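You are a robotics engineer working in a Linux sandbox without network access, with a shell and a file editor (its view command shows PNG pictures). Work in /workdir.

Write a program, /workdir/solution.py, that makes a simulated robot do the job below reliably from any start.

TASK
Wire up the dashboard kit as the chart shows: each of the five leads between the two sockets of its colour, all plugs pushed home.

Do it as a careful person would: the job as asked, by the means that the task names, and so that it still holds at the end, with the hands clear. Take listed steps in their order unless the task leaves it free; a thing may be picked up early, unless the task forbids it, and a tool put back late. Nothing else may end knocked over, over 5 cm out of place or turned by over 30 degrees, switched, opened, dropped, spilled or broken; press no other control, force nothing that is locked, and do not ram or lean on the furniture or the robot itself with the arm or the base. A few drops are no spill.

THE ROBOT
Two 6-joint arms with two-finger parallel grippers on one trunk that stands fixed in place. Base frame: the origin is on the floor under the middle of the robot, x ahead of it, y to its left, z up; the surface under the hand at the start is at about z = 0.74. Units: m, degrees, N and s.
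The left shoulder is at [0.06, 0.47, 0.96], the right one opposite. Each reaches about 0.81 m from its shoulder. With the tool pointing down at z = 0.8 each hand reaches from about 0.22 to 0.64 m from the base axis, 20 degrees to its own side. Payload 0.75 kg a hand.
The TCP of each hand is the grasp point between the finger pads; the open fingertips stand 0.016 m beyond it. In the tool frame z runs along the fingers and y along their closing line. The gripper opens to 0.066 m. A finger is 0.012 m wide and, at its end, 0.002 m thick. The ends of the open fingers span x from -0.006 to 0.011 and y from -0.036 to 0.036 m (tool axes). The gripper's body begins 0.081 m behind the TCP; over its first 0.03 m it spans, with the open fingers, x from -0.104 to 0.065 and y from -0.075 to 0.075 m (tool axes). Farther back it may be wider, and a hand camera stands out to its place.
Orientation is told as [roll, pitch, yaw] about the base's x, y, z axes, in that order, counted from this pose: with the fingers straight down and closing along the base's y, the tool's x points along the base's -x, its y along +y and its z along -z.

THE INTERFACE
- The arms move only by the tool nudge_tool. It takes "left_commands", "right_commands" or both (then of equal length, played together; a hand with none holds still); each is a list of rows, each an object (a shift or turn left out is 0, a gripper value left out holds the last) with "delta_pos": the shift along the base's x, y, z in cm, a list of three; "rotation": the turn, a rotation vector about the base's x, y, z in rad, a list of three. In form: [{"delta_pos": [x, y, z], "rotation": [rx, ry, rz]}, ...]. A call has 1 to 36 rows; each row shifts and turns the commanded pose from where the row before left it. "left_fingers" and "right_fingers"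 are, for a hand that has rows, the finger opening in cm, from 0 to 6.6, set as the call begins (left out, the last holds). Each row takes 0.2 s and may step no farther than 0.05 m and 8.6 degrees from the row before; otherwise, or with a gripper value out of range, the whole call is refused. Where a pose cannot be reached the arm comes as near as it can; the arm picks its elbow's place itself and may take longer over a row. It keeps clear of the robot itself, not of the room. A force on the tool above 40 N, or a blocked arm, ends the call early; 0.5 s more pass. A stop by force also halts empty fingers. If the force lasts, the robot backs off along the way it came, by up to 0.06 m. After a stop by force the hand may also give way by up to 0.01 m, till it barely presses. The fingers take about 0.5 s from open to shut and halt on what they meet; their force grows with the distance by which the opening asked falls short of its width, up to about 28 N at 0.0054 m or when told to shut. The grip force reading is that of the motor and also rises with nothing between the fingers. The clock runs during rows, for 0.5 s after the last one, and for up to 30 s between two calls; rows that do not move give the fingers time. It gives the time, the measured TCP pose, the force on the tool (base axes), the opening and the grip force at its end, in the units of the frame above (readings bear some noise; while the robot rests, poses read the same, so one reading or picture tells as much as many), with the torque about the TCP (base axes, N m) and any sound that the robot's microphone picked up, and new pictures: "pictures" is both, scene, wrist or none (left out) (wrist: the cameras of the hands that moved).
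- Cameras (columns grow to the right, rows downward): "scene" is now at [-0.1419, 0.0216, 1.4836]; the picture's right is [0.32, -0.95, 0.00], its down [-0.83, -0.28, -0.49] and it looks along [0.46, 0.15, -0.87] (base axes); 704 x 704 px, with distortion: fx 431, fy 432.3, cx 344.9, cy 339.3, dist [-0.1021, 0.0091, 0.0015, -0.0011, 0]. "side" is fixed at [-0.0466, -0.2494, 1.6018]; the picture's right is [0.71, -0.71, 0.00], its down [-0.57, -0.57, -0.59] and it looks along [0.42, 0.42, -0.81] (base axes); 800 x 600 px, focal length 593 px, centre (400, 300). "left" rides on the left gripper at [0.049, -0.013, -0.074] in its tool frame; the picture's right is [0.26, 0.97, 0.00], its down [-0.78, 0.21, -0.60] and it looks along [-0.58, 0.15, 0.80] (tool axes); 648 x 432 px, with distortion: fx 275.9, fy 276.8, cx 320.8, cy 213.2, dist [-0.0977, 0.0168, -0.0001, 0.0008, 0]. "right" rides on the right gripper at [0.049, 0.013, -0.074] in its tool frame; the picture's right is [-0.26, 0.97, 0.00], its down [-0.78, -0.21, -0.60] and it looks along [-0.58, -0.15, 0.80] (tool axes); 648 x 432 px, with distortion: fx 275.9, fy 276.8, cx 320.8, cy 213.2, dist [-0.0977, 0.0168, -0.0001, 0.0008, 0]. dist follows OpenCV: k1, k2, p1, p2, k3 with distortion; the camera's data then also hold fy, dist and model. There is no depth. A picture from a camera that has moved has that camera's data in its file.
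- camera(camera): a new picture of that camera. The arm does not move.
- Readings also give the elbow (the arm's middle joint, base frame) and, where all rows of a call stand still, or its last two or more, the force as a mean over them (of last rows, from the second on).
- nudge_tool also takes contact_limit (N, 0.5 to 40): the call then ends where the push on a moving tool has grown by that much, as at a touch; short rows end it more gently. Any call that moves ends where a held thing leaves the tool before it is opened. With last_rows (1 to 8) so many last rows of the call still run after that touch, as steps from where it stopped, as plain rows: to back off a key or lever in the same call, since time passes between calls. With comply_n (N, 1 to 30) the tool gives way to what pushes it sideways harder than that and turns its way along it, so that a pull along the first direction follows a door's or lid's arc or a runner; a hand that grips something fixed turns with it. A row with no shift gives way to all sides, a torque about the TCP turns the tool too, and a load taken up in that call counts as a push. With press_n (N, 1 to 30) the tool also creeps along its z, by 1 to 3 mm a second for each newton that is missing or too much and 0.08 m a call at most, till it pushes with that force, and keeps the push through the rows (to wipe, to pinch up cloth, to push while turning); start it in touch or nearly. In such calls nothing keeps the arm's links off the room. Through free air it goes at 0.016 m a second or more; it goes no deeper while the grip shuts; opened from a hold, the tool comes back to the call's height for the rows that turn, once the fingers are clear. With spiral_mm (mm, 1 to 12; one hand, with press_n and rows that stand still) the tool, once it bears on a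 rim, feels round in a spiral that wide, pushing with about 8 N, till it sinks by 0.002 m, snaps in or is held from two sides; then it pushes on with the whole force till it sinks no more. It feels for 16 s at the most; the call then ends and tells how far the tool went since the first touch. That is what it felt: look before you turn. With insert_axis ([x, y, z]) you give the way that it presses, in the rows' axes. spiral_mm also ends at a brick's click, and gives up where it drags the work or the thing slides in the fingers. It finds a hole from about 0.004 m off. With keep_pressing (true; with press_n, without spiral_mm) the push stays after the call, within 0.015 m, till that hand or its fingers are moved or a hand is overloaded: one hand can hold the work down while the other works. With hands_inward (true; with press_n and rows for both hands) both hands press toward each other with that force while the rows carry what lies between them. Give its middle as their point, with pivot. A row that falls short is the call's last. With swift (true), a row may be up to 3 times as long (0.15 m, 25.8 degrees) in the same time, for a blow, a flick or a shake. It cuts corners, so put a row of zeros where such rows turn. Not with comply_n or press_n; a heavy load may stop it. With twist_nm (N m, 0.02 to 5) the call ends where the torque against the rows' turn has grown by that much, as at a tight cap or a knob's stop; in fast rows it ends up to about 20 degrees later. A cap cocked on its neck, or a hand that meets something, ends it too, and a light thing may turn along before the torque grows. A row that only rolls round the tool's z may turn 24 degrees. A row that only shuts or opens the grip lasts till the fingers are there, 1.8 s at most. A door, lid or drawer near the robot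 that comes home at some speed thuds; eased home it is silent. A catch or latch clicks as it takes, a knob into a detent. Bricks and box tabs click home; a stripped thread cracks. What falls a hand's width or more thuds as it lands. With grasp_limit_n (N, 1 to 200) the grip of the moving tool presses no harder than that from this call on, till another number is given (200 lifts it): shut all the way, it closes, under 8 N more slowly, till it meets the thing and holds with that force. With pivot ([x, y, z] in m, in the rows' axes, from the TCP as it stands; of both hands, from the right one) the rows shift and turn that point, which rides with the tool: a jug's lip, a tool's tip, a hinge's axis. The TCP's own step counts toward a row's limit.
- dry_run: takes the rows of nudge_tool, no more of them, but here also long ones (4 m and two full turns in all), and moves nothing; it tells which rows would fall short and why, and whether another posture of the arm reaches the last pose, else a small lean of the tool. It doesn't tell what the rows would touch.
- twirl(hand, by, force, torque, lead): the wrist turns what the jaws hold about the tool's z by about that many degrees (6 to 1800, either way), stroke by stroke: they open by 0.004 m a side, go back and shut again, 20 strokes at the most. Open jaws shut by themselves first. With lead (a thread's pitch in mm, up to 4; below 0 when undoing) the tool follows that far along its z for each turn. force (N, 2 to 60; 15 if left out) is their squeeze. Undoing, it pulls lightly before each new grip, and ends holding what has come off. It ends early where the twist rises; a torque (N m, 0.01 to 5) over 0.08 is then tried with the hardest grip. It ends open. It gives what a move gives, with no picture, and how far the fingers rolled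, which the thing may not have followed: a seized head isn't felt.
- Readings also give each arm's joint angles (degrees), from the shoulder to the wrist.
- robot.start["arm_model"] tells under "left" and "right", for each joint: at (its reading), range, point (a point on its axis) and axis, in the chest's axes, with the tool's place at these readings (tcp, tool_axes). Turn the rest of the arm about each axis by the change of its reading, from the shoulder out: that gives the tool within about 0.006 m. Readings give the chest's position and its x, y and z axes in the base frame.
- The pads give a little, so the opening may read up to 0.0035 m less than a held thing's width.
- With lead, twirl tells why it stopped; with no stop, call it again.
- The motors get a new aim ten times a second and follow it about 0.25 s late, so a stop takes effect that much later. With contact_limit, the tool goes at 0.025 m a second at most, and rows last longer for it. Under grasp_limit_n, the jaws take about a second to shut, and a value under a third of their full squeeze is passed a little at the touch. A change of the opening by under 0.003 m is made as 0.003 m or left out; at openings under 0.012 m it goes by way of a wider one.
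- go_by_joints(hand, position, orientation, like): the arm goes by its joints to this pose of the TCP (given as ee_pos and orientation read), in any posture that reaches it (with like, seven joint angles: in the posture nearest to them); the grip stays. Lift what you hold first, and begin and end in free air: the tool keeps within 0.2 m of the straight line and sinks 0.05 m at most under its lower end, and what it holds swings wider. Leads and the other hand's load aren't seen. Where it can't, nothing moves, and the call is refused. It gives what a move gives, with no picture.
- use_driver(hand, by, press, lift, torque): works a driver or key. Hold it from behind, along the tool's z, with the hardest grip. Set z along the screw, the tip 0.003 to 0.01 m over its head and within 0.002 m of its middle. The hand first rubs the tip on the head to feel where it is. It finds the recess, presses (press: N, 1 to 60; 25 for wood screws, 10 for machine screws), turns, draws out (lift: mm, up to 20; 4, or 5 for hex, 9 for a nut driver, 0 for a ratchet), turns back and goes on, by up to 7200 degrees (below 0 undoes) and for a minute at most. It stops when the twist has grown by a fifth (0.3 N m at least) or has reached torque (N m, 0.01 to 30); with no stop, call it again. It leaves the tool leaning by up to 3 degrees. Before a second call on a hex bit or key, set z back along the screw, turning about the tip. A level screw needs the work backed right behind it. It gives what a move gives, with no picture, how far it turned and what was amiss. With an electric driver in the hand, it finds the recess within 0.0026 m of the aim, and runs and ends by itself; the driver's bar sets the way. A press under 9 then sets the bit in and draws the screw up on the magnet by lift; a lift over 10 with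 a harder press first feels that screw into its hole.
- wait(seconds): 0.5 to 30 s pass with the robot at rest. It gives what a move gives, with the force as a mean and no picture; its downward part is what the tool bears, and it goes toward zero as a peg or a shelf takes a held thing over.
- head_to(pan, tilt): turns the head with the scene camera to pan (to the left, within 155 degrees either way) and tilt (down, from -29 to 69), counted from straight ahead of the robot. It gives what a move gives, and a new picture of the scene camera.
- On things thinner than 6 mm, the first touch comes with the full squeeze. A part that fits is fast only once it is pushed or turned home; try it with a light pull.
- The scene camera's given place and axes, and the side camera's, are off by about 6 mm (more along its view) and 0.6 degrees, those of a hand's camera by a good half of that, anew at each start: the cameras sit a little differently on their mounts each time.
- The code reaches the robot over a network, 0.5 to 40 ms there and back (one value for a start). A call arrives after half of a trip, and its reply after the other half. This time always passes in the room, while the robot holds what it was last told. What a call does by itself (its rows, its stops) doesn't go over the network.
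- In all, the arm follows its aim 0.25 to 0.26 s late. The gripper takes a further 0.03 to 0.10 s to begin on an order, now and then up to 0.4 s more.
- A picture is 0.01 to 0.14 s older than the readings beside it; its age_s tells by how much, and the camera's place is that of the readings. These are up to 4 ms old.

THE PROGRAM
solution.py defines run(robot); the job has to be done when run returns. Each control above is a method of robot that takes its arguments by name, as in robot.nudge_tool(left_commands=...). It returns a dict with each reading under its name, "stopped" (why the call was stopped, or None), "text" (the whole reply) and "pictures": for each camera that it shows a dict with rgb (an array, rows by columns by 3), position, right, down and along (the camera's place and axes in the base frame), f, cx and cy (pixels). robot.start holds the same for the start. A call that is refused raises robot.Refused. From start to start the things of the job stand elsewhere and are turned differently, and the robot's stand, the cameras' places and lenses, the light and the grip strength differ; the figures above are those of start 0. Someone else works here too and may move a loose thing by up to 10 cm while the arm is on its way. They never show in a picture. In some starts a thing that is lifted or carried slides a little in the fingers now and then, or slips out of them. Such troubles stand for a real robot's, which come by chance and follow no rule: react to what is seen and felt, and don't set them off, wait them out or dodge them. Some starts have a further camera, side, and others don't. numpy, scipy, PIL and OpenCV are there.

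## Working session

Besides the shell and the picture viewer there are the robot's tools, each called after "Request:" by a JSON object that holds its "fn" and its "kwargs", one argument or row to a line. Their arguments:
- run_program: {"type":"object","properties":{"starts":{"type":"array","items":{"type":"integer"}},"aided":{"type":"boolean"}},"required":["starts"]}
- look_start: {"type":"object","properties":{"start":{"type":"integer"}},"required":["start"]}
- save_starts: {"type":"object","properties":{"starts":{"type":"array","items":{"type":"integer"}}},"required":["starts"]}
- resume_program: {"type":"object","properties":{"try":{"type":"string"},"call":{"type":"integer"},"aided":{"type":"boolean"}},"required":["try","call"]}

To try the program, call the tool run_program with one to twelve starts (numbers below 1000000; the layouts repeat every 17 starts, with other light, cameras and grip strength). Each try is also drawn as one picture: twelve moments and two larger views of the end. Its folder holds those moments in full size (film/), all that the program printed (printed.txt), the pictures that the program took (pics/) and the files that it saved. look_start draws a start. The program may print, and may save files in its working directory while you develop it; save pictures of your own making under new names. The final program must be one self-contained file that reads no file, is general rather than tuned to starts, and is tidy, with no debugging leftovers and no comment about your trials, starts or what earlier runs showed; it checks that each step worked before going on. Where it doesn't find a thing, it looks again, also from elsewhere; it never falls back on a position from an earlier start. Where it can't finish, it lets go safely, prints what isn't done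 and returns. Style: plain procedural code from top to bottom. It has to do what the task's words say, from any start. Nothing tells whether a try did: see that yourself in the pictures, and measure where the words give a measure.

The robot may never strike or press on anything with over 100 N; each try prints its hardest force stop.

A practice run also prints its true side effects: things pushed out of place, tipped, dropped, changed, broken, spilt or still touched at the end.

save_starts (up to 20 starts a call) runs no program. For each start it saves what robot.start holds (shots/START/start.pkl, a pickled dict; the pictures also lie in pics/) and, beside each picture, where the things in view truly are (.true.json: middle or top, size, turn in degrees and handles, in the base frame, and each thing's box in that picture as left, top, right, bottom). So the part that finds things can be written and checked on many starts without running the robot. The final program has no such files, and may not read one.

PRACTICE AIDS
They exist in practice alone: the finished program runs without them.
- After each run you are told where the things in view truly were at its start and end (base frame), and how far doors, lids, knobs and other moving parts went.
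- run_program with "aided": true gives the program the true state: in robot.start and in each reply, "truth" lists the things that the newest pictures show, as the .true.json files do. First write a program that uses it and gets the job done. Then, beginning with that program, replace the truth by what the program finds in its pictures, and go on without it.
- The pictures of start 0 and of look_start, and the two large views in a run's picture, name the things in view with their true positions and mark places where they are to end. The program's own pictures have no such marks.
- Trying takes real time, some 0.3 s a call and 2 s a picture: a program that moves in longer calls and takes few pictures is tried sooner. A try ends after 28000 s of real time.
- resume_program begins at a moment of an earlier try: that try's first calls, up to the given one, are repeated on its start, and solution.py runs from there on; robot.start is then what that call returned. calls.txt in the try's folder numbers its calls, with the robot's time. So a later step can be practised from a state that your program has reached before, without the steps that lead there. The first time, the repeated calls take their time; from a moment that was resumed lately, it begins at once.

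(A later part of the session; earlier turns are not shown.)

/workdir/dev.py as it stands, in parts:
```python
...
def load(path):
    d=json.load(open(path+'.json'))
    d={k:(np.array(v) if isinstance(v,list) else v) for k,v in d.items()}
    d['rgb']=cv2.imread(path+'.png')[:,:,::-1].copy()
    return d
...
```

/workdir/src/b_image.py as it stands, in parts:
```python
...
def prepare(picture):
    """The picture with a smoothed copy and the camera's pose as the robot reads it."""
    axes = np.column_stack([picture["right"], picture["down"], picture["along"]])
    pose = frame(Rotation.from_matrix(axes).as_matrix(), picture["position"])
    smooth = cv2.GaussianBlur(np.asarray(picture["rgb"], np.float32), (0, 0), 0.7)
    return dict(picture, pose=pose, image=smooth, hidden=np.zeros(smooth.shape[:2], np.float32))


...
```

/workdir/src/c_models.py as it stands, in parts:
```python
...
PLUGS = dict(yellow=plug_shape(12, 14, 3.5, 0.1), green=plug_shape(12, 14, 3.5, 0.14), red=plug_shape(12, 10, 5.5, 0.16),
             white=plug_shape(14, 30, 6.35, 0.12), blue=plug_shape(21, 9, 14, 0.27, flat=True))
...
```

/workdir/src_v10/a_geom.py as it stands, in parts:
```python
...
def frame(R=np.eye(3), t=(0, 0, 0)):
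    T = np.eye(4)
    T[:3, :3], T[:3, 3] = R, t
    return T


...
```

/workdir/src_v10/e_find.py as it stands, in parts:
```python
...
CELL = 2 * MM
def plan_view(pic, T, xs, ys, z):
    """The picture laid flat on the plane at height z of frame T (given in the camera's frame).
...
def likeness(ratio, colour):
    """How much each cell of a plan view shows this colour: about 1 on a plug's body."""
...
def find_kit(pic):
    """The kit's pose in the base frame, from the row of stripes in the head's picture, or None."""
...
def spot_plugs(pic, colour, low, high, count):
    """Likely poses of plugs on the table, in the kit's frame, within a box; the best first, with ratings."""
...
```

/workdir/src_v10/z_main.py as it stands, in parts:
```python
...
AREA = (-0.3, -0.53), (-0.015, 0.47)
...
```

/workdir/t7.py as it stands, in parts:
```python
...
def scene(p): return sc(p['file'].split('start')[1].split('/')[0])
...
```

```bash
cd /workdir && cat src/g_pick.py src/h_insert.py
```

```text
# ---------------------------------------------------------------- picking a plug up and putting it down

CARRY_HEIGHT = 0.072
CORD_LENGTH = 0.38
HANG_REACH = 0.62
BOOT = -0.0355


def about_middle(degrees, millimetres):
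    """Covariance of a plug's pose from standard deviations about the middle of its body."""
    move = adjoint(frame(t=[-0.014, 0, 0]))
    return move @ spread(degrees, millimetres) @ move.T


def middle_of(pose):
    return apply(pose, [-0.014, 0, 0])


def grip_pose(colour, tilt, place=0.0):
    """The tool's pose in a plug's frame: fingertips at the table, far enough back to clear the device,
    and at least as far back as place."""
    t = np.radians(tilt)
    ahead = 0.005 * np.cos(t) + 0.041 * max(np.tan(np.radians(20.3) - t), 0)
    x = min(-0.014 + 0.006 * np.tan(t), -ahead - 0.005, place)
    tip = [x, 0, 0.005 * abs(np.sin(t)) - PLUGS[colour]["radius"] + 0.0005]
    return frame(euler(0, -tilt, 0) @ TOOL_DOWN, tip) @ frame(t=-PAD)


def tool_at(colour, pose, grip):
    """The tool's pose for a grip on a plug that may lie askew: as on a level one, and never down in the table."""
    level = frame(euler(0, 0, heading(pose)), middle_of(pose)) @ frame(t=[0.014, 0, 0])
    level[2, 3] = max(PLUGS[colour]["radius"], level[2, 3] - 0.0015)
    tool = level @ grip
    return shifted(tool, z=max(0, -apply(tool, np.concatenate(both_fingers(FINGER, 0.015)))[:, 2].min() - 0.0005))


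def see_on_table(arm, pic, colour, guess, covariance):
    """A lying plug's pose in the kit's frame from a hand's picture, its covariance, and whether it was found."""
    T, fitted, match = fit_plug(without_fingers(arm, pic), colour, pic["kit"] @ guess, covariance)
    note('  on table %.2f' % match, frame_to_twist(inv(pic["kit"] @ guess) @ T) * D6, middle_of(inv(pic['kit']) @ T)[2] * 1000)
    show(pic, colour, T)
    keep('table', colour=colour, T=T, guess=guess, prior=covariance, kit=pic['kit'], mount=arm['mount'], gap=arm['gap'], hand=arm['name'], truth=_S.get('truth'))
    return (inv(pic["kit"]) @ T, fitted, True) if match > 0.3 else (guess, covariance, False)


def see_held(arm, pic, covariance):
    """Refit the pose of the held plug in the tool's frame. Tells whether it was found."""
    held = arm["held"]
    near_finger = both_fingers(FINGER, arm["gap"])[int(inv(arm["mount"])[1, 3] < 0)]
    T, fitted, match = fit_plug(hide(pic, [near_finger], arm["mount"]), held["colour"],
                                arm["mount"] @ held["pose"], covariance)
    note('  held %.2f' % match, frame_to_twist(inv(arm["mount"] @ held["pose"]) @ T) * D6)
    show(pic, held["colour"], T)
    keep('held', colour=held['colour'], T=T, guess=arm['mount'] @ held['pose'], prior=covariance, kit=pic['kit'], mount=arm['mount'], gap=arm['gap'], hand=arm['name'], truth=_S.get('truth'), base=arm['base'])
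    if match > 0.3:
        held.update(pose=inv(arm["mount"]) @ T, covariance=fitted)
    return match > 0.3


def still_held(arm):
    return arm["held"]["gaps"][0] < arm["gap"] < arm["held"]["gaps"][1]


def close_on(robot, arm, colour, pose, neatly):
    """Shut the fingers on the plug at this pose. Tells whether it is held; neatly: by its body, and alone."""
    set_fingers(robot, arm, 0)
    in_tool, width = inv(true_pose(arm)) @ pose, PLUGS[colour]["width"]
    side, along = np.array([0, np.sign(in_tool[1, 1]), 0]), in_tool[:3, 0] * [1, 0, 1] / norm(in_tool[[0, 2], 0])
    arm["held"] = dict(colour=colour, pose=frame(np.c_[along, side, np.cross(along, side)], in_tool[:3, 3] * [1, 0, 1]),
                       covariance=about_middle([1, 2, 1], [1.5, 0.5, 1]),
                       gaps=(width - 0.003, width + 0.0005) if neatly else (0.002, width + 0.006))
    note('  closed', arm['gap'], frame_to_twist(inv(arm['held']['pose']) @ inv(grip_pose(colour, 20))) * D6)
    return still_held(arm)


def travel(robot, arm, goal, fingers=None):
    """Rise, cross the table and come down to a pose in the kit's frame. Tells whether it ran to the end."""
    here = true_pose(arm)
    height = max(goal[2, 3], CARRY_HEIGHT)
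    way = [shifted(goal, z=height - goal[2, 3]), goal] if goal[2, 3] < height else [goal]
    if here[2, 3] < height - 0.01:
        way.insert(0, shifted(here, z=height - here[2, 3]))
    return go(robot, arm, way, 0.02 if arm["held"] else 0.035, fingers)


def pick(robot, arm, colour, pose, grip, neatly):
    """Take the plug that lies near this pose with this grip. Tells whether it is held."""
    if not travel(robot, arm, shifted(pose @ grip, z=0.055), PLUGS[colour]["width"] + 0.009):
        return False
    doubt = about_middle([1 + 4 * PLUGS[colour]["flat"], 6, 8], [6, 6, 2.5])
    pose, doubt, found = see_on_table(arm, look(robot, arm), colour, pose, doubt)
    if neatly and not found:
        return False
    run_up(robot, arm, shifted(tool_at(colour, pose, grip), z=0.016), DOWN)
    pose, _, _ = see_on_table(arm, look(robot, arm), colour, pose, doubt + about_middle(0.7, 1.2))
    tool = tool_at(colour, pose, grip)
    for _ in range(3):
        if run_up(robot, arm, shifted(tool, z=0.016), DOWN) < 0.0015:
            break
    push(robot, arm, tool, step=0.006)
    note('  down', difference(tool, true_pose(arm)) * D6, arm['force'])
    if close_on(robot, arm, colour, pose, neatly):
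        return True
    let_go(robot, arm)
    return False


def let_go(robot, arm):
    """Open the fingers and lift the hand."""
    set_fingers(robot, arm, max(arm["gap"], PLUGS[arm["held"]["colour"]]["width"]) + 0.01)
    arm["held"] = None
    go(robot, arm, [shifted(true_pose(arm), x=-0.005, z=0.05)], 0.015)


def put_down(robot, arm, pose):
    """Lay the held plug on the table at this pose, and let go. Tells whether it got there."""
    tool = tool_at(arm["held"]["colour"], pose, inv(arm["held"]["pose"]))
    arrived = still_held(arm) and travel(robot, arm, shifted(tool, z=0.02)) and still_held(arm)
    if arrived:
        go(robot, arm, [shifted(tool, z=0.002)], 0.01)
    elif still_held(arm):
        go(robot, arm, [shifted(true_pose(arm), z=tool[2, 3] + 0.035 - true_pose(arm)[2, 3])], 0.015)
    let_go(robot, arm)
    return arrived


def shoulder_to(arm, point):
    """The level way from the arm's shoulder to a point in the kit's frame."""
    return point[:2] - apply(arm["base"], arm["points"][0])[:2]


def hanging(arm, point, height, share=1.0, level=TOOL_DOWN):
    """The tool's pose from which the held lead hangs over this point: the hand points away from its shoulder
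    and a little down. With a share below 1 it is turned back towards the orientation level."""
    way = shoulder_to(arm, point)
    raised = euler(0, -60, np.degrees(np.arctan2(way[1], way[0]))) @ TOOL_DOWN
    beyond = share * min(0.03, HANG_REACH - norm(way)) * way / norm(way)
    return frame(turn(share * rotvec(raised @ level.T)) @ level, [*(point[:2] + beyond), height])


def bow_between(A, B):
    """Points along a cord that lies in a plain bow between two plugs, seen from above."""
    t = np.linspace(0, 1, 14)[:, None]
    weights = np.hstack([(1 - t) ** 3, 3 * t * (1 - t) ** 2, 3 * t ** 2 * (1 - t), t ** 3])
    for depth in np.arange(0.06, 0.3, 0.02):
        cord = weights @ np.r_[apply(A, [[-0.038, 0, 0], [-depth, 0, 0]]), apply(B, [[-depth, 0, 0], [-0.038, 0, 0]])]
        if norm(np.diff(cord[:, :2], axis=0), axis=1).sum() > CORD_LENGTH:
            break
    return cord[:, :2]


def draw_out(robot, arm, landing, goal):
    """Lift the held plug till its lead hangs free of all others, and lay the lead down again on top of them:
    the other plug at the pose landing, the cord in a bow towards the held plug's goal. Tells whether that went well."""
    here, pin = true_pose(arm), PLUGS[arm["held"]["colour"]]["pin"]
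    tip, length = apply(landing, [pin, 0, 0]), CORD_LENGTH + 0.062 + pin
    start, top = here[:2, 3], np.array([-0.18, here[1, 3]])
    lift = [shifted(here, z=0.08)] + [hanging(arm, start + share * (top - start), 0.08 + share * (length - 0.03), share, here[:3, :3])
                                      for share in (0.35, 0.7, 1)]
    if not go(robot, arm, lift, 0.015) or not go(robot, arm, [hanging(arm, tip, length + 0.05)], 0.012):
        return False
    send(robot, arm, [], rest=8)
    bow, level = bow_between(landing, goal), (goal @ inv(arm["held"]["pose"]))[:3, :3]
    ahead = np.cumsum(norm(np.diff(bow, axis=0), axis=1)[::-1])[::-1] + 0.024
    lay = [hanging(arm, point, max(rest, CARRY_HEIGHT), rest / length, level) for point, rest in zip(bow, ahead)]
    return go(robot, arm, [hanging(arm, tip, length)] + lay, 0.012) and still_held(arm)


# ---------------------------------------------------------------- plugging in

OBSTACLES = MM * np.array([[[0, -460, 0], [150, 400, 69]], [[0, -442, 0], [80, -352, 144]], [[62, 150, 0], [100, 295, 170]]])
HAND = MM * np.array([[x, y, z] for x in (-30, 30) for y in np.linspace(-75, 75, 7) for z in (-81, -110)] +
                     [[x, y, z] for x, z in ((-107, -118), (-98, -95), (-80, -103), (-60, -112)) for y in (-22, 0, 22)])
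HARDEST_PUSH = 36


def reaches(arm, tool, margin=1.0):
    """Whether the hand can take this pose in the kit's frame, in an easy posture and clear of the devices."""
    X, gap = apply(tool, np.concatenate([HAND] + both_fingers(FINGER, 0.025)))[:, None], 0.002 * margin
    if ((X > OBSTACLES[:, 0] - gap) & (X < OBSTACLES[:, 1] + gap)).all(-1).any():
        return False
    x, y = shoulder_to(arm, tool[:3, 3])
    swing, yaw = np.arctan2(y, x), np.arctan2(-tool[0, 1], tool[1, 1])
    q, left = joints_for(arm, tool, np.array([swing, 0.5, 1.65, 0, 0.8, swing - yaw]) * [arm["axes"][0, 2], 1, 1, 1, 1, arm["axes"][0, 2]])
    q, ease = np.degrees(q), 2 * (1 - margin)
    return (left < 1e-3 and abs(yaw) < 2.6 and q[1] < 64 + ease and q[2] > 45 - ease and abs(q[3]) < 75 + ease
            and q[4] > 11 - ease and abs(q[5]) < 165)


def seat_of(socket, roll=0.0):
    """The pose of a plug that is home in this socket."""
    return frame(euler(roll, 0, 0), [0, socket["y"], SOCKET_HEIGHT])


def pin_tip(arm, seat):
    """Where the tip of the held plug's pin is, counted from the socket's mouth."""
    held = arm["held"]
    return apply(true_pose(arm) @ held["pose"], [PLUGS[held["colour"]]["pin"], 0, 0]) - seat[:3, 3]


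def tool_for(arm, seat, tip):
    """The tool's pose that puts the pin's tip at this place, counted from the socket's mouth."""
    held = arm["held"]
    return shifted(seat, tip[0] - PLUGS[held["colour"]]["pin"], tip[1], tip[2]) @ inv(held["pose"])


def watch(robot, arm, slip):
    """Look at the kit and at the held plug, which may have slipped by so much, or else by a good deal more.
    Tells whether both were found."""
    pic, doubt = look(robot, arm), arm["held"]["covariance"] + slip
    found = see_held(arm, pic, doubt) or see_held(arm, pic, doubt + about_middle([1, 12, 1], [5, 0.5, 3]))
    return found and pic["kit_match"] > 0.25 and still_held(arm)


def line_up(robot, arm, seat, aside):
    """Bring the pin's tip just before the socket, off its middle by aside. Tells whether it got there."""
    pin = PLUGS[arm["held"]["colour"]]["pin"]
    for _ in range(5):
        if not still_held(arm) or not reaches(arm, tool_for(arm, seat, [pin, 0, 0]), -0.5):
            note('  no way to go in like that', frame_to_twist(inv(arm['held']['pose'])) * D6)
            return False
        run_up(robot, arm, tool_for(arm, seat, [-0.004, *aside]), AHEAD)
        seen = watch(robot, arm, about_middle([0.1, 0.7, 0.2], [0.4, 0.1, 0.2]))
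        miss = norm(pin_tip(arm, seat)[1:] - aside)
        note('  lined', pin_tip(arm, seat) * 1000, difference(seat, true_pose(arm) @ arm['held']['pose'])[:3] * 57.3)
        if seen and miss < 0.0008:
            break
    return seen and miss < 0.002


def press_in(robot, arm, seat, aside):
    """Push the pin on, harder where it sticks and with no load sideways. Tells whether it snapped home."""
    pin, depth = PLUGS[arm["held"]["colour"]]["pin"], pin_tip(arm, seat)[0]
    force, free, snaps = np.zeros(3), arm["force"], arm["heard"].count("snap")
    for _ in range(40):
        before = depth
        finished = push(robot, arm, tool_for(arm, seat, [depth + (0.002 if force[0] else 0.003), *aside]), force)
        depth, snapped = pin_tip(arm, seat)[0], arm["heard"].count("snap") > snaps
        note('  push', force[0], pin_tip(arm, seat) * 1000, difference(seat, true_pose(arm) @ arm['held']['pose'])[:3] * 57.3, arm['force'], force[1:])
        if not finished or snapped or depth > pin + 0.003:
            break
        if depth < 0:
            free = (free + arm["force"]) / 2
        elif depth > 0.002:
            force[1:] = np.clip(force + 0.6 * (arm["force"] - free), -10, 10)[1:]
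        if depth - before < 0.001:
            force[0] += 4
            if force[0] > (HARDEST_PUSH if depth > 0.003 else 9):
                break
    if snapped and finished:
        push(robot, arm, tool_for(arm, seat, [min(depth + 0.003, max(depth, pin) + 0.001), *aside]), force * min(1, 10 / max(force[0], 1)))
        note('  push', 0, pin_tip(arm, seat) * 1000, np.zeros(3), arm['force'])
    relax(robot, arm, 2.0)
    watch(robot, arm, about_middle([0.1, 2, 0.3], [1 + max(0, depth - pin) / MM, 0.2, 0.7]))
    note('   seen', pin_tip(arm, seat) * 1000, difference(seat, true_pose(arm) @ arm['held']['pose'])[:3] * 57.3)
    return arm["heard"].count("snap") > snaps


def plug_in(robot, arm, socket, roll):
    """Put the held plug into this socket. Tells whether it went in, and whether it snapped home.
    It is let go of if it went in, else drawn back."""
    seat = seat_of(socket, roll)
    for height in (0.003, 0.012):
        if not travel(robot, arm, tool_for(arm, seat, [-0.025, 0, height])) or not still_held(arm):
            return False, False
        if watch(robot, arm, about_middle([0.1, 6, 0.3], [2, 0.1, 1])):
            break
    else:
        return False, False
    for aside in MM * np.array([[0, 0], [0, 1.2], [0, -1.2], [1.2, 0], [-1.2, 0], [0, 2.4], [0, -2.4]]):
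        note(' try', aside * 1000)
        if not line_up(robot, arm, seat, aside):
            break
        snapped = press_in(robot, arm, seat, aside)
        if snapped or pin_tip(arm, seat)[0] > 0.003:
            note(' snapped', snapped)
            let_go(robot, arm)
            return True, snapped
    go(robot, arm, [shifted(true_pose(arm), x=-0.02)], 0.01)
    return False, False


def stand_out(robot, arm, socket, tool):
    """How far the plug in this socket stands out from home, or None if none is seen there.
    tool is a pose of the hand that would grip it."""
    colour, seat = socket["colour"], seat_of(socket)
    for back, height in ((0.005, 0.04), (0.025, 0.05), (-0.005, 0.06)):
        travel(robot, arm, shifted(tool, x=-back, z=height), PLUGS[colour]["width"] + 0.02)
        pic = without_fingers(arm, look(robot, arm))
        guess, doubt = pic["kit"] @ shifted(seat, x=-0.002), spread([0.1, 1, 1], [0.4 * PLUGS[colour]["pin"] / MM, 0.3, 0.15])
        T, _, match = fit_plug(pic, colour, guess, doubt)
        note('  in socket %.2f' % match, colour, socket['y'], frame_to_twist(inv(pic['kit'] @ seat) @ T) * D6)
        show(pic, colour, T, 's%d' % (socket['y'] * 1000))
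        if match > 0.3 and pic["kit_match"] > 0.25:
            return -(inv(pic["kit"]) @ T)[0, 3]
    return None


def push_home(robot, arm, socket, tilt, roll, short):
    """Take a plug that stands out of its socket by its boot, where it cannot slip, and push it home.
    Tells whether it snapped."""
    colour, seat, snapped = socket["colour"], seat_of(socket, roll), False
    tool = shifted(seat @ grip_pose(colour, tilt, BOOT), x=-short - 0.002)
    if travel(robot, arm, tool, PLUGS[colour]["width"] + 0.009):
        for _ in range(3):
            if run_up(robot, arm, tool, AHEAD) < 0.001:
                break
        if close_on(robot, arm, colour, shifted(seat, x=-short), False):
            snapped = press_in(robot, arm, seat, pin_tip(arm, seat)[1:])
        let_go(robot, arm)
    note(' push_home', snapped)
    return snapped
```

```bash
cd /workdir && cat src/i_plan.py src/z_main.py; cat tmp/tp.py
```

```text
# ---------------------------------------------------------------- choosing what to do next

TILTS = (20, 15, 25, 10, 30, 5)
AREA = (-0.33, -0.53), (-0.012, 0.48)
TURNED_ROUND = frame(euler(0, 0, 180), [-0.028, 0, 0])


def map_table(pic, filled):
    """For each colour, how far each place on the table is from anything of that colour, as the head sees it."""
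    xs, ys = [np.arange(a, b, CELL) for a, b in zip(*AREA)]
    ratio, _ = plan_view(pic, pic["kit"], xs, ys, 0)
    distances = {}
    for colour in PLUGS:
        taken = (likeness(ratio, colour) > 0.35) & (xs[:, None] < -0.025)
        for socket in filled:
            taken |= (socket["colour"] == colour) & (xs[:, None] > -0.07) & (np.abs(ys - socket["y"]) < 0.004)
        distances[colour] = CELL * cv2.distanceTransform(np.uint8(~taken), cv2.DIST_L2, 3).clip(0, 50)
    return dict(distances=distances, eye=inv(pic["kit"])[:3, 3])


def room(table, pose, colours, length=0.03):
    """How far a plug at this pose is from leads of these colours, also from their cords in the air by the sockets."""
    X = apply(pose, [[x, 0, 0] for x in np.arange(-length, 0.001, 0.005)])
    X = np.concatenate([np.c_[X[:, :2], share * np.interp(X[:, 0], [-0.14, -0.05], [0.004, 0.03])] for share in (0, 0.5, 1)])
    eye = table["eye"]
    places = np.clip((eye + (X - eye) * eye[2] / (eye[2] - X[:, 2:]))[:, :2], AREA[0], np.subtract(AREA[1], 2 * CELL))
    return min(sample(table["distances"][colour], ((places - AREA[0]) / CELL)[:, ::-1]).min() for colour in colours)


def other_colours(colour):
    return [other for other in PLUGS if other != colour]


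def on_table(colour, x, y, yaw=0):
    return frame(euler(0, 0, yaw), [x, y, PLUGS[colour]["radius"]])


def ways_into(arm, socket):
    """The tilts of the hand and rolls of the plug with which this arm can fill a socket, the easiest first."""
    colour = socket["colour"]
    if socket["y"] not in arm["ways"]:
        arm["ways"][socket["y"]] = [(tilt, roll) for roll in ((0,) if PLUGS[colour]["flat"] else (0, -15, 15)) for tilt in TILTS
                                    if reaches(arm, seat_of(socket, roll) @ grip_pose(colour, tilt))]
    return arm["ways"][socket["y"]]


def way_to(arm, pose, socket):
    """A tilt and a roll with which this arm takes a plug from this pose into a socket, or None."""
    for tilt, roll in ways_into(arm, socket):
        if reaches(arm, pose @ grip_pose(socket["colour"], tilt)):
            return tilt, roll
    return None


def choose_landing(arms, arm, socket, other, table):
    """Where this arm can lay a lead's other plug while it takes one to a socket: at a free place on the side of
    the other socket, from which it can go there. Returns a cost and the pose, or None."""
    colour, spots = socket["colour"], []
    for x in np.arange(-0.04, -0.13, -0.015) - PLUGS[colour]["pin"]:
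        for y in socket["y"] + np.sign(other["y"] - socket["y"]) * np.arange(0.07, 0.24, 0.01):
            pose = on_table(colour, x, y)
            if AREA[0][1] + 0.07 < y < AREA[1][1] - 0.07 and norm(shoulder_to(arm, pose[:3, 3])) < HANG_REACH - 0.03:
                free = min(room(table, pose, other_colours(colour), 0.06), 0.035)
                spots.append((2 * abs(y - other["y"]) - x + 25 * (0.035 - free), pose))
    for cost, pose in sorted(spots, key=lambda spot: spot[0]):
        if all(any(way_to(a, shifted(pose, x=back), other) for a in arms) for back in (0, -0.015)):
            return cost, pose
    return None


def list_targets(arms, plug, plugs, sockets, table):
    """The sockets to which this plug may go now, each with an arm, a cost, and a landing for the lead's other plug.
    A lead with round plugs is drawn out before its first plug goes in. Flat plugs keep their faces up and their order."""
    partners, targets = [other["pose"][1, 3] for other in plugs if other is not plug], []
    for socket, other in zip(sockets, sockets[::-1]):
        for arm in arms:
            if not ways_into(arm, socket):
                continue
            if socket is other:
                targets.append((0, socket, arm, None))
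            elif PLUGS[plug["colour"]]["flat"]:
                sides = [(y - partner) * (socket["y"] - other["y"]) for partner in partners for y in (plug["pose"][1, 3], socket["y"])]
                targets.append((1.5 * sum(side < 0 for side in sides), socket, arm, None))
            else:
                landing = choose_landing(arms, arm, socket, other, table)
                if landing:
                    targets.append((landing[0], socket, arm, landing[1]))
    return targets


def choose_spot(arm, colour, grip, near, targets, table):
    """A free place near a pose, at which this arm can lay a plug down with this grip, or None. If targets are given,
    the plug must be able to go on from there to one of them; if not, the place is close by."""
    spots = []
    for x in np.arange(-0.05, -0.24, -0.015):
        for y in np.arange(AREA[0][1] + 0.06, AREA[1][1] - 0.06, 0.015):
            way = norm([x, y] - near[:2, 3])
            for yaw in (0, -40, 40, -80, 80) if way < (0.3 if targets else 0.09) else ():
                pose = on_table(colour, x, y, yaw)
                spots.append((way + abs(yaw) / 500 - 15 * min(room(table, pose, PLUGS), 0.025), pose))
    for _, pose in sorted(spots, key=lambda spot: spot[0]):
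        if reaches(arm, pose @ grip) and (not targets or any(
                all(way_to(taker, shifted(pose, x=back), socket) for back in (0, -0.012)) for _, socket, taker, _ in targets)):
            return pose
    return None


def choose_move(arms, plug, targets, table):
    """An arm, a grip and a spot, to lay a plug where it is easier to take; or None."""
    colour, places = plug["colour"], (BOOT, 0, -0.02) if plug["failures"] % 2 else (0, -0.02, BOOT)
    grips = [grip_pose(colour, tilt, place) for place in places for tilt in TILTS] + [TURNED_ROUND @ grip_pose(colour, 10)]
    holds = [(arm, grip) for grip in grips for arm in arms if reaches(arm, plug["pose"] @ grip)]
    for wanted in (targets, []):
        for arm, grip in holds[:4]:
            spot = choose_spot(arm, colour, grip, plug["pose"], wanted, table)
            if spot is not None:
                return arm, grip, spot
    return None


def choose(arms, plugs, sockets, table):
    """The next step with these plugs of one lead: a plug, its targets, and its way into a socket.
    The way is None if the plug has to be moved first; there are no targets if it has to be freed first."""
    options = []
    for plug in plugs:
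        free = min([room(table, plug["pose"], other_colours(plug["colour"])), 0.03] +
                   [norm(middle_of(plug["pose"]) - middle_of(other["pose"])) - 0.006 for other in plugs if other is not plug])
        cost = 0.7 * plug["failures"] + 20 * (0.03 - free) + 2 * (plug["rating"] < 0.5)
        if free < 0.011 or plug["failures"] > 1:
            options.append((cost + 2.5, plug, [], None))
            continue
        targets = list_targets(arms, plug, plugs, sockets, table)
        least = min([target[0] for target in targets], default=2)
        distance = min(abs(plug["pose"][1, 3] - socket["y"]) for socket in sockets)
        options.append((cost + least + 1 + distance, plug, [target for target in targets if target[0] < least + 1], None))
        for extra, socket, arm, landing in targets:
            way = way_to(arm, plug["pose"], socket)
            if way:
                options.append((cost + extra + abs(way[0] - 20) / 100 + abs(way[1]) / 100, plug, targets, (socket, arm, *way, landing)))
    return min(options, key=lambda option: option[0])[1:]


# ---------------------------------------------------------------- the job

ORDER = ("red", "white", "green", "blue", "yellow")
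REST = dict(left=[0.33, 0.55, 0.97], right=[0.33, -0.38, 0.97])


def park(robot, arm):
    """Take the empty hand up and out of the way, by its joints if it does not get there otherwise."""
    rest = frame(euler(0, -10, 0) @ TOOL_DOWN, REST[arm["name"]])
    if norm(difference(arm["read"], rest)[3:]) > 0.04:
        send(robot, arm, [shifted(arm["read"], x=-0.02, z=max(0.0, TABLE + 0.13 - arm["read"][2, 3])), rest], 0.04)
    if norm(difference(arm["read"], rest)[3:]) > 0.04 or abs(arm["q"][3]) > 1:
        note('NOTE parking by joints')
        if send(robot, arm, [shifted(arm["read"], z=max(0.02, TABLE + 0.2 - arm["read"][2, 3]))], 0.02, fingers=0.03):
            try:
                take_readings(arm, robot.go_by_joints(hand=arm["name"], position=REST[arm["name"]], orientation=[0, -10, 0],
                                                      like=[0, 0, 0, 100, 0, 70, 0]))
                arm["command"] = arm["read"]
            except robot.Refused:
                print("The", arm["name"], "arm could not be brought back to rest.")


def survey(robot, arms):
    """A picture of the table from the head, with the kit's pose in it, and that pose in the base frame; or None."""
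    for arm in arms:
        park(robot, arm)
    for pan, tilt in ((15, 50), (5, 45), (25, 55), (-10, 50), (40, 50)):
        pic = prepare(robot.head_to(pan=pan, tilt=tilt)["pictures"]["scene"])
        kit = find_kit(pic)
        if kit is not None:
            return pic, kit
    return None, None


def calibrate(robot, arm):
    """Find where the hand's camera sits on the hand, and then where the hand is. Tells whether both were found."""
    side = 1 if arm["name"] == "left" else -1
    for x, y, z, tilt in ((-0.15, 0.2, 0.12, 0), (-0.17, 0.12, 0.1, -5), (-0.15, 0.28, 0.12, 0)):
        goal = frame(euler(0, -tilt, 0) @ TOOL_DOWN, [x, arm["base"][1, 3] + side * y, z])
        go(robot, arm, [goal], fingers=0.04)
        if find_mount(arm, hand_picture(robot, arm)):
            for tilt in (10, 20):
                go(robot, arm, [frame(euler(0, -tilt, 0) @ TOOL_DOWN, goal[:3, 3] + [0.06, 0, -0.02])])
                if look(robot, arm, 0.35)["kit_match"] > 0.35:
                    return True
    return False


def loose_plugs(pic, colour, count, filled):
    """The likeliest loose plugs of a colour in a picture."""
    for socket in filled:
        pic = hide(pic, PLUGS[socket["colour"]]["parts"], pic["kit"] @ seat_of(socket))
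    return [dict(colour=colour, pose=pose, rating=rating) for pose, rating in spot_plugs(pic, colour, *AREA, count)]


def search_by_hand(robot, arms, colour, filled):
    """Look over the table with the hands' cameras for a plug that the head does not show."""
    found = []
    for arm in arms:
        side = 1 if arm["name"] == "left" else -1
        for y in (0.08, 0.3, 0.52) if side > 0 else (0.08, 0.22):
            travel(robot, arm, frame(TOOL_DOWN, [-0.15, arm["base"][1, 3] + side * y, 0.18]), 0.06)
            found += loose_plugs(without_fingers(arm, look(robot, arm)), colour, 1, filled)
        park(robot, arm)
    note('NOTE search by hand', colour, [(p['pose'][:2, 3] * 1000, p['rating']) for p in found])
    return found


def secure(robot, arms, socket, snapped):
    """See to it that the plug in this socket is home. Tells whether it is, or None if there is no plug in it."""
    ways = [(abs(roll), arm, tilt, roll) for arm in arms for tilt, roll in ways_into(arm, socket)[:1]]
    if not ways:
        return snapped
    _, arm, tilt, roll = min(ways, key=lambda way: way[0])
    for other in arms:
        if other is not arm:
            park(robot, other)
    for pushes in range(4):
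        short = stand_out(robot, arm, socket, seat_of(socket) @ grip_pose(socket["colour"], min(tilt, 15)))
        if short is None:
            return None
        if short < (0.002 if snapped else 0.0008):
            return True
        if pushes < 3:
            snapped = push_home(robot, arm, socket, tilt, roll, short)
    return False


def work_on(robot, arms, plugs, sockets, table):
    """One step with a lead. Returns the plug that it took on, whether the step went well,
    and, if it went into a socket, that socket and whether it snapped home."""
    plug, targets, way = choose(arms, plugs, sockets, table)
    colour, pose = plug["colour"], plug["pose"]
    if way is None:
        move = choose_move(arms, plug, targets, table)
        if move is None:
            note('NOTE no move for', colour, pose[:2, 3] * 1000)
            return plug, False, None
        arm, grip, spot = move
        note('MOVE', colour, pose[:2, 3] * 1000, spot[:2, 3] * 1000, arm['name'], heading(spot), len(targets))
        return plug, pick(robot, arm, colour, pose, grip, False) and put_down(robot, arm, spot), None
    socket, arm, tilt, roll, landing = way
    note('PLUG', colour, pose[:2, 3] * 1000, socket['y'], arm['name'], tilt, roll, None if landing is None else landing[:2, 3] * 1000)
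    grip = grip_pose(colour, tilt, -0.019 * (plug["failures"] % 2))
    if not pick(robot, arm, colour, pose, grip, True):
        return plug, False, None
    if landing is None or draw_out(robot, arm, landing, shifted(seat_of(socket, roll), x=-0.03)):
        inside, snapped = plug_in(robot, arm, socket, roll)
        if inside:
            return plug, True, (socket, snapped)
    near = on_table(colour, -0.07, socket["y"])
    spot = choose_spot(arm, colour, inv(arm["held"]["pose"]), near, [], table)
    put_down(robot, arm, near if spot is None else spot)
    return plug, False, None


def wire_up(robot, arms, filled, home):
    """Fill the sockets lead by lead. filled lists those with a plug in them, home those in which it is seen to be home."""
    failed, checked, pops = [], False, 0
    for _ in range(STEPS):
        waiting = [colour for colour in ORDER if sum(socket["colour"] == colour for socket in filled) < 2]
        heard = sum(arm["heard"].count("pop") for arm in arms)
        if heard > pops or not (waiting or checked):
            note('CHECK')
            for socket in sorted(filled, key=lambda socket: socket["y"]):
                record(socket, secure(robot, arms, socket, socket in home), filled, home)
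            checked, pops = not waiting, heard
            continue
        if not waiting:
            return
        pic, _ = survey(robot, arms)
        if pic is None:
            print("The kit is no longer in sight.")
            return
        colour = min(waiting, key=lambda colour: sum(plug["colour"] == colour for plug in failed) // 5)
        sockets = [socket for socket in SOCKETS if socket["colour"] == colour and socket not in filled]
        plugs = loose_plugs(pic, colour, len(sockets), filled)
        note('SURVEY', ['%s %.0f %.0f %.0f (%.2f)' % (p['colour'], *(p['pose'][:2, 3] * 1000), heading(p['pose']), p['rating']) for p in plugs])
        if not plugs or plugs[0]["rating"] < 0.5:
            plugs = sorted(plugs + search_by_hand(robot, arms, colour, filled), key=lambda plug: -plug["rating"])[:1]
        if not plugs:
            failed += 3 * [dict(colour=colour, pose=np.eye(4))]
            continue
        for plug in plugs:
            plug["failures"] = sum(other["colour"] == colour and norm(middle_of(other["pose"]) - middle_of(plug["pose"])) < 0.015
                                   for other in failed)
        plug, went_well, plugged = work_on(robot, arms, plugs, sockets, map_table(pic, filled))
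        if plugged:
            record(plugged[0], secure(robot, arms, *plugged), filled, home)
            checked = False
        note('RESULT', went_well)
        if not went_well:
            failed.append(plug)


def record(socket, state, filled, home):
    """Note what a socket was seen to hold: a plug that is home (True), one that is not (False), or none (None)."""
    for sockets, belongs in ((filled, state is not None), (home, state)):
        sockets[:] = [other for other in sockets if other is not socket] + [socket] * bool(belongs)


def run(robot):
    both, filled, home = [new_arm(robot.start, name) for name in ("right", "left")], [], []
    _, kit = survey(robot, both)
    if kit is None:
        print("The kit was not found: no lead is plugged in.")
        return
    arms = []
    for arm in both:
        arm["base"] = inv(kit)
        if calibrate(robot, arm):
            arms.append(arm)
        else:
            print("The", arm["name"], "hand's camera could not be used.")
        park(robot, arm)
    if arms:
        wire_up(robot, arms, filled, home)
    for arm in both:
        park(robot, arm)
    unfinished = [colour for colour in ORDER if sum(socket["colour"] == colour for socket in home) < 2]
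    print("Not done: the lead(s) " + ", ".join(unfinished) + "." if unfinished else "All five leads are plugged in.")


STEPS = 24
from lib import *
exec(open('src/z_main.py').read())
for s in map(int,sys.argv[1:]):
    st=pickle.load(open(f'shots/{s}/start.pkl','rb'))
    arms=[new_arm(st,n) for n in ('right','left')]
    pic=prepare(dev.load(glob.glob(f'shots/{s}/pics/*scene.png')[0][:-4]));k=find_kit(pic)
    for a in arms: a['base']=inv(frame(t=[0.498,0.2,0.74]))
    table=map_table(pic,[]);out=[];t0=time.time()
    for colour in ORDER:
        socks=[x for x in SOCKETS if x['colour']==colour]
        plugs=loose_plugs(pic,colour,2,[])
        for p in plugs:p['failures']=0
        for step in range(6):
            if not socks: break
            plug,targets,way=choose(arms,plugs,socks,table)
            if way is None:
                m=choose_move(arms,plug,targets,table)
                if m is None: out.append('NOMOVE');break
                out.append('%s(%.0f)>%s%.0f,%.0f,%.0f%s'%(colour[0],plug['pose'][1,3]*1000,m[0]['name'][0].upper(),*(m[2][:2,3]*1000),heading(m[2]),'' if targets else 'F'));plug['pose']=m[2]
            else:
                so,arm,tilt,roll,landing=way
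                out.append('%s%d%s%d'%(colour[0],so['y']*1000,arm['name'][0].upper(),tilt)+('' if landing is None else '[%.0f,%.0f]'%tuple(landing[:2,3]*1000)))
                socks=[x for x in socks if x is not so];plugs=[p for p in plugs if p is not plug]
                if landing is not None: plugs[0]['pose']=landing
        table['distances'][colour]=table['distances'][colour]*0+.1
    print(s,' '.join(out),'%.0fs'%(time.time()-t0))
```

View /workdir/start0/pics/000_scene.png

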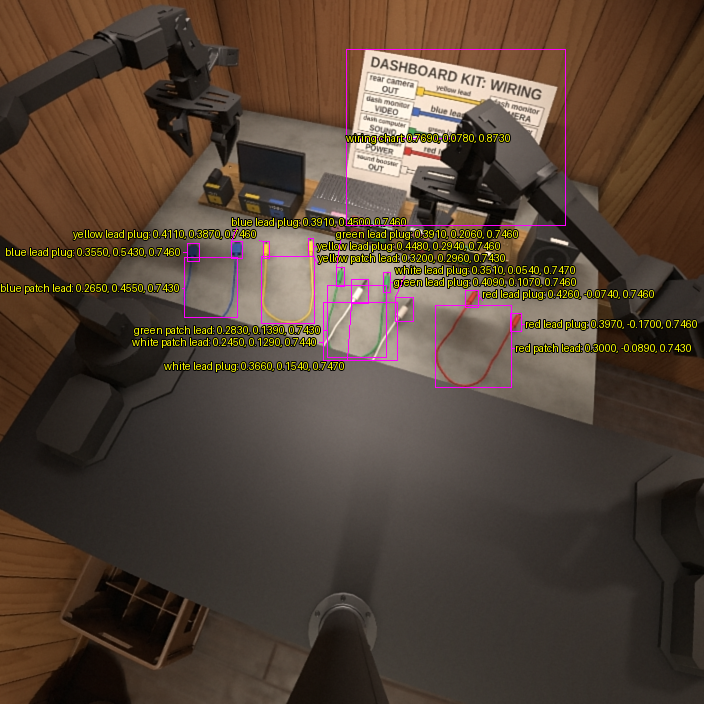

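```bash
cd /workdir && (./py tmp/tp.py 0 1 2 3 4 5 6 7 8 > tmp/a.txt &  ./py tmp/tp.py 9 10 11 12 13 14 15 16 > tmp/b.txt; wait); cat tmp/a.txt tmp/b.txt; cat tmp/fm.py; cat lib.py
```

```text
0 r(-281)>R-50,-230,0 r0L25[-50,-170] r-137L20 w-292R25[-70,-402] w-397R20 g(-90)>L-65,-50,0F g-47L20[-129,-227] g-232R20 b93L15 b(349)>L-125,400,0 b193L15 y353L20[-54,253] y253L15 5s
1 r0L20[-50,-170] r-137L20 w-292R20[-70,-402] w-397R20 g(24)>L-65,55,0F g-47L20[-129,-227] g-232R20 b93L20 b(353)>L-110,400,0 b193L15 y353L20[-54,253] y253L15 3s
2 r(-325)>R-140,-275,0 r0L30[-80,-140] r-137L20 w-292R20[-70,-402] w-397R20 g(114)>L-50,70,0F g-47L20[-129,-227] g-232R20 b93L15 b193L20 y353L20[-54,253] y253L15 6s
3 r(-271)>R-95,-200,0 r0L20[-95,-180] r-137L20 w-292R20[-70,-402] w-397R20 g(18)>L-50,55,0F g-47L20[-129,-227] g-232R20 b93L20 b(339)>L-125,385,0 b193L15 y353L20[-54,253] y253L15 6s
4 r(-311)>R-200,-290,0 r0L25[-50,-120] r-137L20 w-292R20[-70,-402] w-397R20 g(-83)>L-125,-110,0F g-47L20[-129,-227] g-232R20 b93L15 b193L15 y353L20[-54,253] y253L15 7s
5 r(-323)>R-80,-290,-40 r0L25[-50,-120] r-137L20 w-292R20[-70,-402] w-397R20 g(30)>L-50,70,0F g-47L20[-129,-227] g-232R20 b93L10 b(351)>L-65,415,0F b193L20 y353L20[-54,253] y253L15 11s
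6 r(-325)>R-110,-260,0 r0L25[-50,-150] r-137L20 w-292R20[-70,-402] w-397R20 g(32)>L-50,70,0F g-47L20[-129,-227] g-232R20 b93L10 b(356)>L-95,400,0 b193L20 y353L20[-54,253] y253L15 8s
7 r(-315)>R-140,-260,0 r-137L20[-50,-27] r0L20 w(-169)>R-125,-140,0F w-292R20[-70,-402] w-397R20 g(24)>L-80,-20,0F g-47L20[-129,-227] g-232R20 b93L10 b193L15 y353L20[-54,253] y253L15 5s
8 r(-280)>R-50,-185,0 r-137L20[-50,-7] r0L20 w-292R20[-70,-402] w-397R20 g(44)>L-50,-5,0F g-47L20[-129,-227] g-232R20 b93L15 b193L20 y353L20[-54,253] y253L15 6s
9 r(-365)>R-95,-245,0 r-137L20[-50,-7] r0L20 w-292R20[-70,-402] w-397R20 g(43)>L-95,-5,0F g-47L20[-129,-227] g-232R20 b93L15 b193L15 y353L20[-54,253] y253L15 12s
10 r(-323)>R-50,-215,0 r-137L20[-50,-47] r0L20 w-292R20[-70,-402] w-397R20 g(4)>L-50,-35,0F g-47L20[-129,-227] g-232R20 b93L20 b193L20 y353L20[-54,253] y253L15 9s
11 r(-321)>R-80,-230,0 r-137L20[-50,-47] r0L20 w-292R20[-70,-402] w-397R20 g(2)>L-50,-35,0F g-47L20[-129,-227] g-232R20 b93L15 b193L20 y353L20[-54,253] y253L15 9s
12 r(-344)>R-140,-275,0 r-137L30[-50,-47] r0L20 w(-130)>L-50,-170,0F w-292R25[-70,-402] w-397R20 g(2)>L-65,-35,0F g-47L20[-129,-227] g-232R20 b93L20 b193L20 y353L15[-54,253] y253L15 12s
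13 r(-300)>R-50,-200,0 r0L20[-50,-170] r-137L20 w-292R20[-70,-402] w-397R20 g(8)>L-50,-35,0F g-47L20[-129,-227] g-232R20 b93L15 b193L20 y353L20[-54,253] y253L15 8s
14 r(-277)>R-125,-200,0 r-137L20[-50,-17] r0L20 w(-222)>R-80,-185,0F w-292R20[-70,-402] w-397R20 g(36)>L-80,-5,0F g-47L20[-54,-177] g-232R20 b93L10 b193L20 y353L20[-54,253] y253L15 7s
15 r(-342)>R-140,-275,0 r-137L30[-50,3] r0L20 w-292R20[-70,-402] w-397R20 g(54)>L-65,10,0F g-47L20[-129,-227] g-232R20 b93L15 b(369)>L-110,415,0 b193L20 y353L20[-54,253] y253L15 11s
16 r(-342)>R-65,-305,-40 r-137L30[-95,3] r0L20 w-292R20[-70,-402] w-397R20 g(40)>L-50,-5,0F g-47L20[-129,-227] g-232R20 b93L10 b193L15 y353L20[-54,253] y253L15 13s
from lib import *
st=pickle.load(open('shots/0/start.pkl','rb'))
arms=[new_arm(st,n) for n in ('right','left')]
for a in arms: a['base']=inv(frame(t=[0.498,0.2,0.74]))
for s in SOCKETS:
    if s['colour']=='pink': continue
    print(s['colour'],s['y'],[(a['name'][0],roll,[t for t in (5,10,15,20,25,30,35) if reaches(a,seat_of(s,roll)@grip_pose(s['colour'],t))]) for a in arms for roll in (0,-15,15) if any(reaches(a,seat_of(s,roll)@grip_pose(s['colour'],t)) for t in (5,10,15,20,25,30,35))])
ys=np.arange(.45,-.52,-.02)
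print(' '*14+''.join('%-5d'%(y*1000+.5) for y in ys[::5]))
for a in arms:
  for tilt in (10,15,20,25):
    for x in (-.03,-.06,-.09,-.12,-.16,-.2):
        print('%5s %d %5.2f '%(a['name'],tilt,x)+''.join('#' if reaches(a,frame(t=[x,y,.006])@grip_pose('yellow',tilt)) else '.' for y in ys))
import glob,pickle,json,sys,time,os
import dev,viz
exec(compile(''.join(open(f).read() for f in sorted(glob.glob('/workdir/src/[0a-y]*.py'))),'all','exec'))
np.set_printoptions(precision=2,suppress=True,linewidth=200)
D6=np.array([57.3,57.3,57.3,1e3,1e3,1e3])
def replies(run,h):
    L=pickle.load(open(run+'/log.pkl','rb'))
    L=[x[1] if isinstance(x,tuple) else x for x in L]
    fs=sorted(glob.glob(f'{run}/pics/*_{h}.png'));out=[];k=0
    for r in L:
        if h+'_ee_pos' not in r: continue
        f=None
        if h in r.get('pictures',{}): f=fs[k][:-4];k+=1
        out.append((r,f))
    return out
def getpic(p):
    pic=prepare(dev.load(p['file']));pic.update(p);hide_fingers(pic,p['mount'],p['gap']);return pic
def outl(pic):
    e=cv2.morphologyEx((pic['hidden']>.5).astype(np.uint8),cv2.MORPH_GRADIENT,np.ones((2,2)));return np.argwhere(e)[::3,::-1].astype(float)
def truth_plugs(d):
    d=d if isinstance(d,list) else d['things']
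    out=[]
    for t in d:
        if 'plug' in t['name']:
            c=t['name'].split()[0];R=euler(0,t.get('tilt',90)-90,t['yaw']+90);L=t['size'][2]
            out.append((c,frame(R,t['centre'])@frame(t=[L/2-PLUGS[c]['pin'],0,0])))
    return out
def note(*a): pass
def show(*a): pass
def keep(*a,**k): pass
def kept(run):
    out=[]
    with open(run+'/keep.pkl','rb') as f:
        while True:
            try: out.append(pickle.load(f))
            except EOFError: return out
```

```bash
cd /workdir && ls shots | tr '\n' ' ' && cat > tmp/cross.py <<'EOF'
from lib import *
exec(open('src/z_main.py').read())
import collections
acc=collections.defaultdict(list);rat=collections.defaultdict(list)
for s in sorted(map(int,os.listdir('shots'))):
    f=glob.glob(f'shots/{s}/pics/*scene.png')[0][:-4]
    pic=prepare(dev.load(f));k=find_kit(pic)
    if k is None: print(s,'no kit');continue
    for c in PLUGS:
        for pose,r in spot_plugs(pic,c,*AREA,2):
            if r<.6: continue
            xs=np.arange(-.06,.06,CELL)
            ratio,_=plan_view(pic,pic['kit']@pose@frame(t=[-.014,0,0]),xs,xs,0)
            rat[c].append(ratio[25:35,29:32].reshape(-1,3).mean(0))
            for o in PLUGS: acc[c,o].append(likeness(ratio,o)[10:38,26:35].max())
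for c in PLUGS:
    print(c,len(rat[c]),np.min(rat[c],0),np.mean(rat[c],0),np.max(rat[c],0))
    print('   ',{o:'%.2f/%.2f'%(np.median(acc[c,o]),np.max(acc[c,o])) for o in PLUGS})
EOF
./py tmp/cross.py
```

```text
0 1 10 11 12 13 14 15 16 2 3 4 5 6 7 8 9 yellow 34 [1.24 1.21 0.5 ] [1.47 1.35 0.65] [1.65 1.47 0.83]
    {'yellow': '1.30/1.30', 'green': '0.01/0.13', 'red': '0.02/0.05', 'white': '0.00/0.12', 'blue': '0.08/0.18'}
green 34 [0.53 1.05 0.72] [0.56 1.1  0.76] [0.63 1.18 0.81]
    {'yellow': '0.63/0.68', 'green': '1.30/1.30', 'red': '0.04/0.09', 'white': '0.09/0.24', 'blue': '0.05/0.08'}
red 34 [1.21 0.48 0.45] [1.31 0.56 0.55] [1.41 0.64 0.63]
    {'yellow': '0.01/0.05', 'green': '0.06/0.12', 'red': '1.13/1.26', 'white': '0.08/0.42', 'blue': '0.06/0.12'}
white 34 [1.33 1.37 1.47] [1.52 1.54 1.6 ] [1.7  1.69 1.71]
    {'yellow': '0.05/0.08', 'green': '0.02/0.09', 'red': '0.05/0.10', 'white': '1.30/1.30', 'blue': '0.23/0.47'}
blue 34 [0.49 0.71 1.13] [0.57 0.86 1.38] [0.69 0.95 1.46]
    {'yellow': '0.08/0.18', 'green': '0.05/0.14', 'red': '0.00/0.10', 'white': '0.10/0.61', 'blue': '1.30/1.30'}
```

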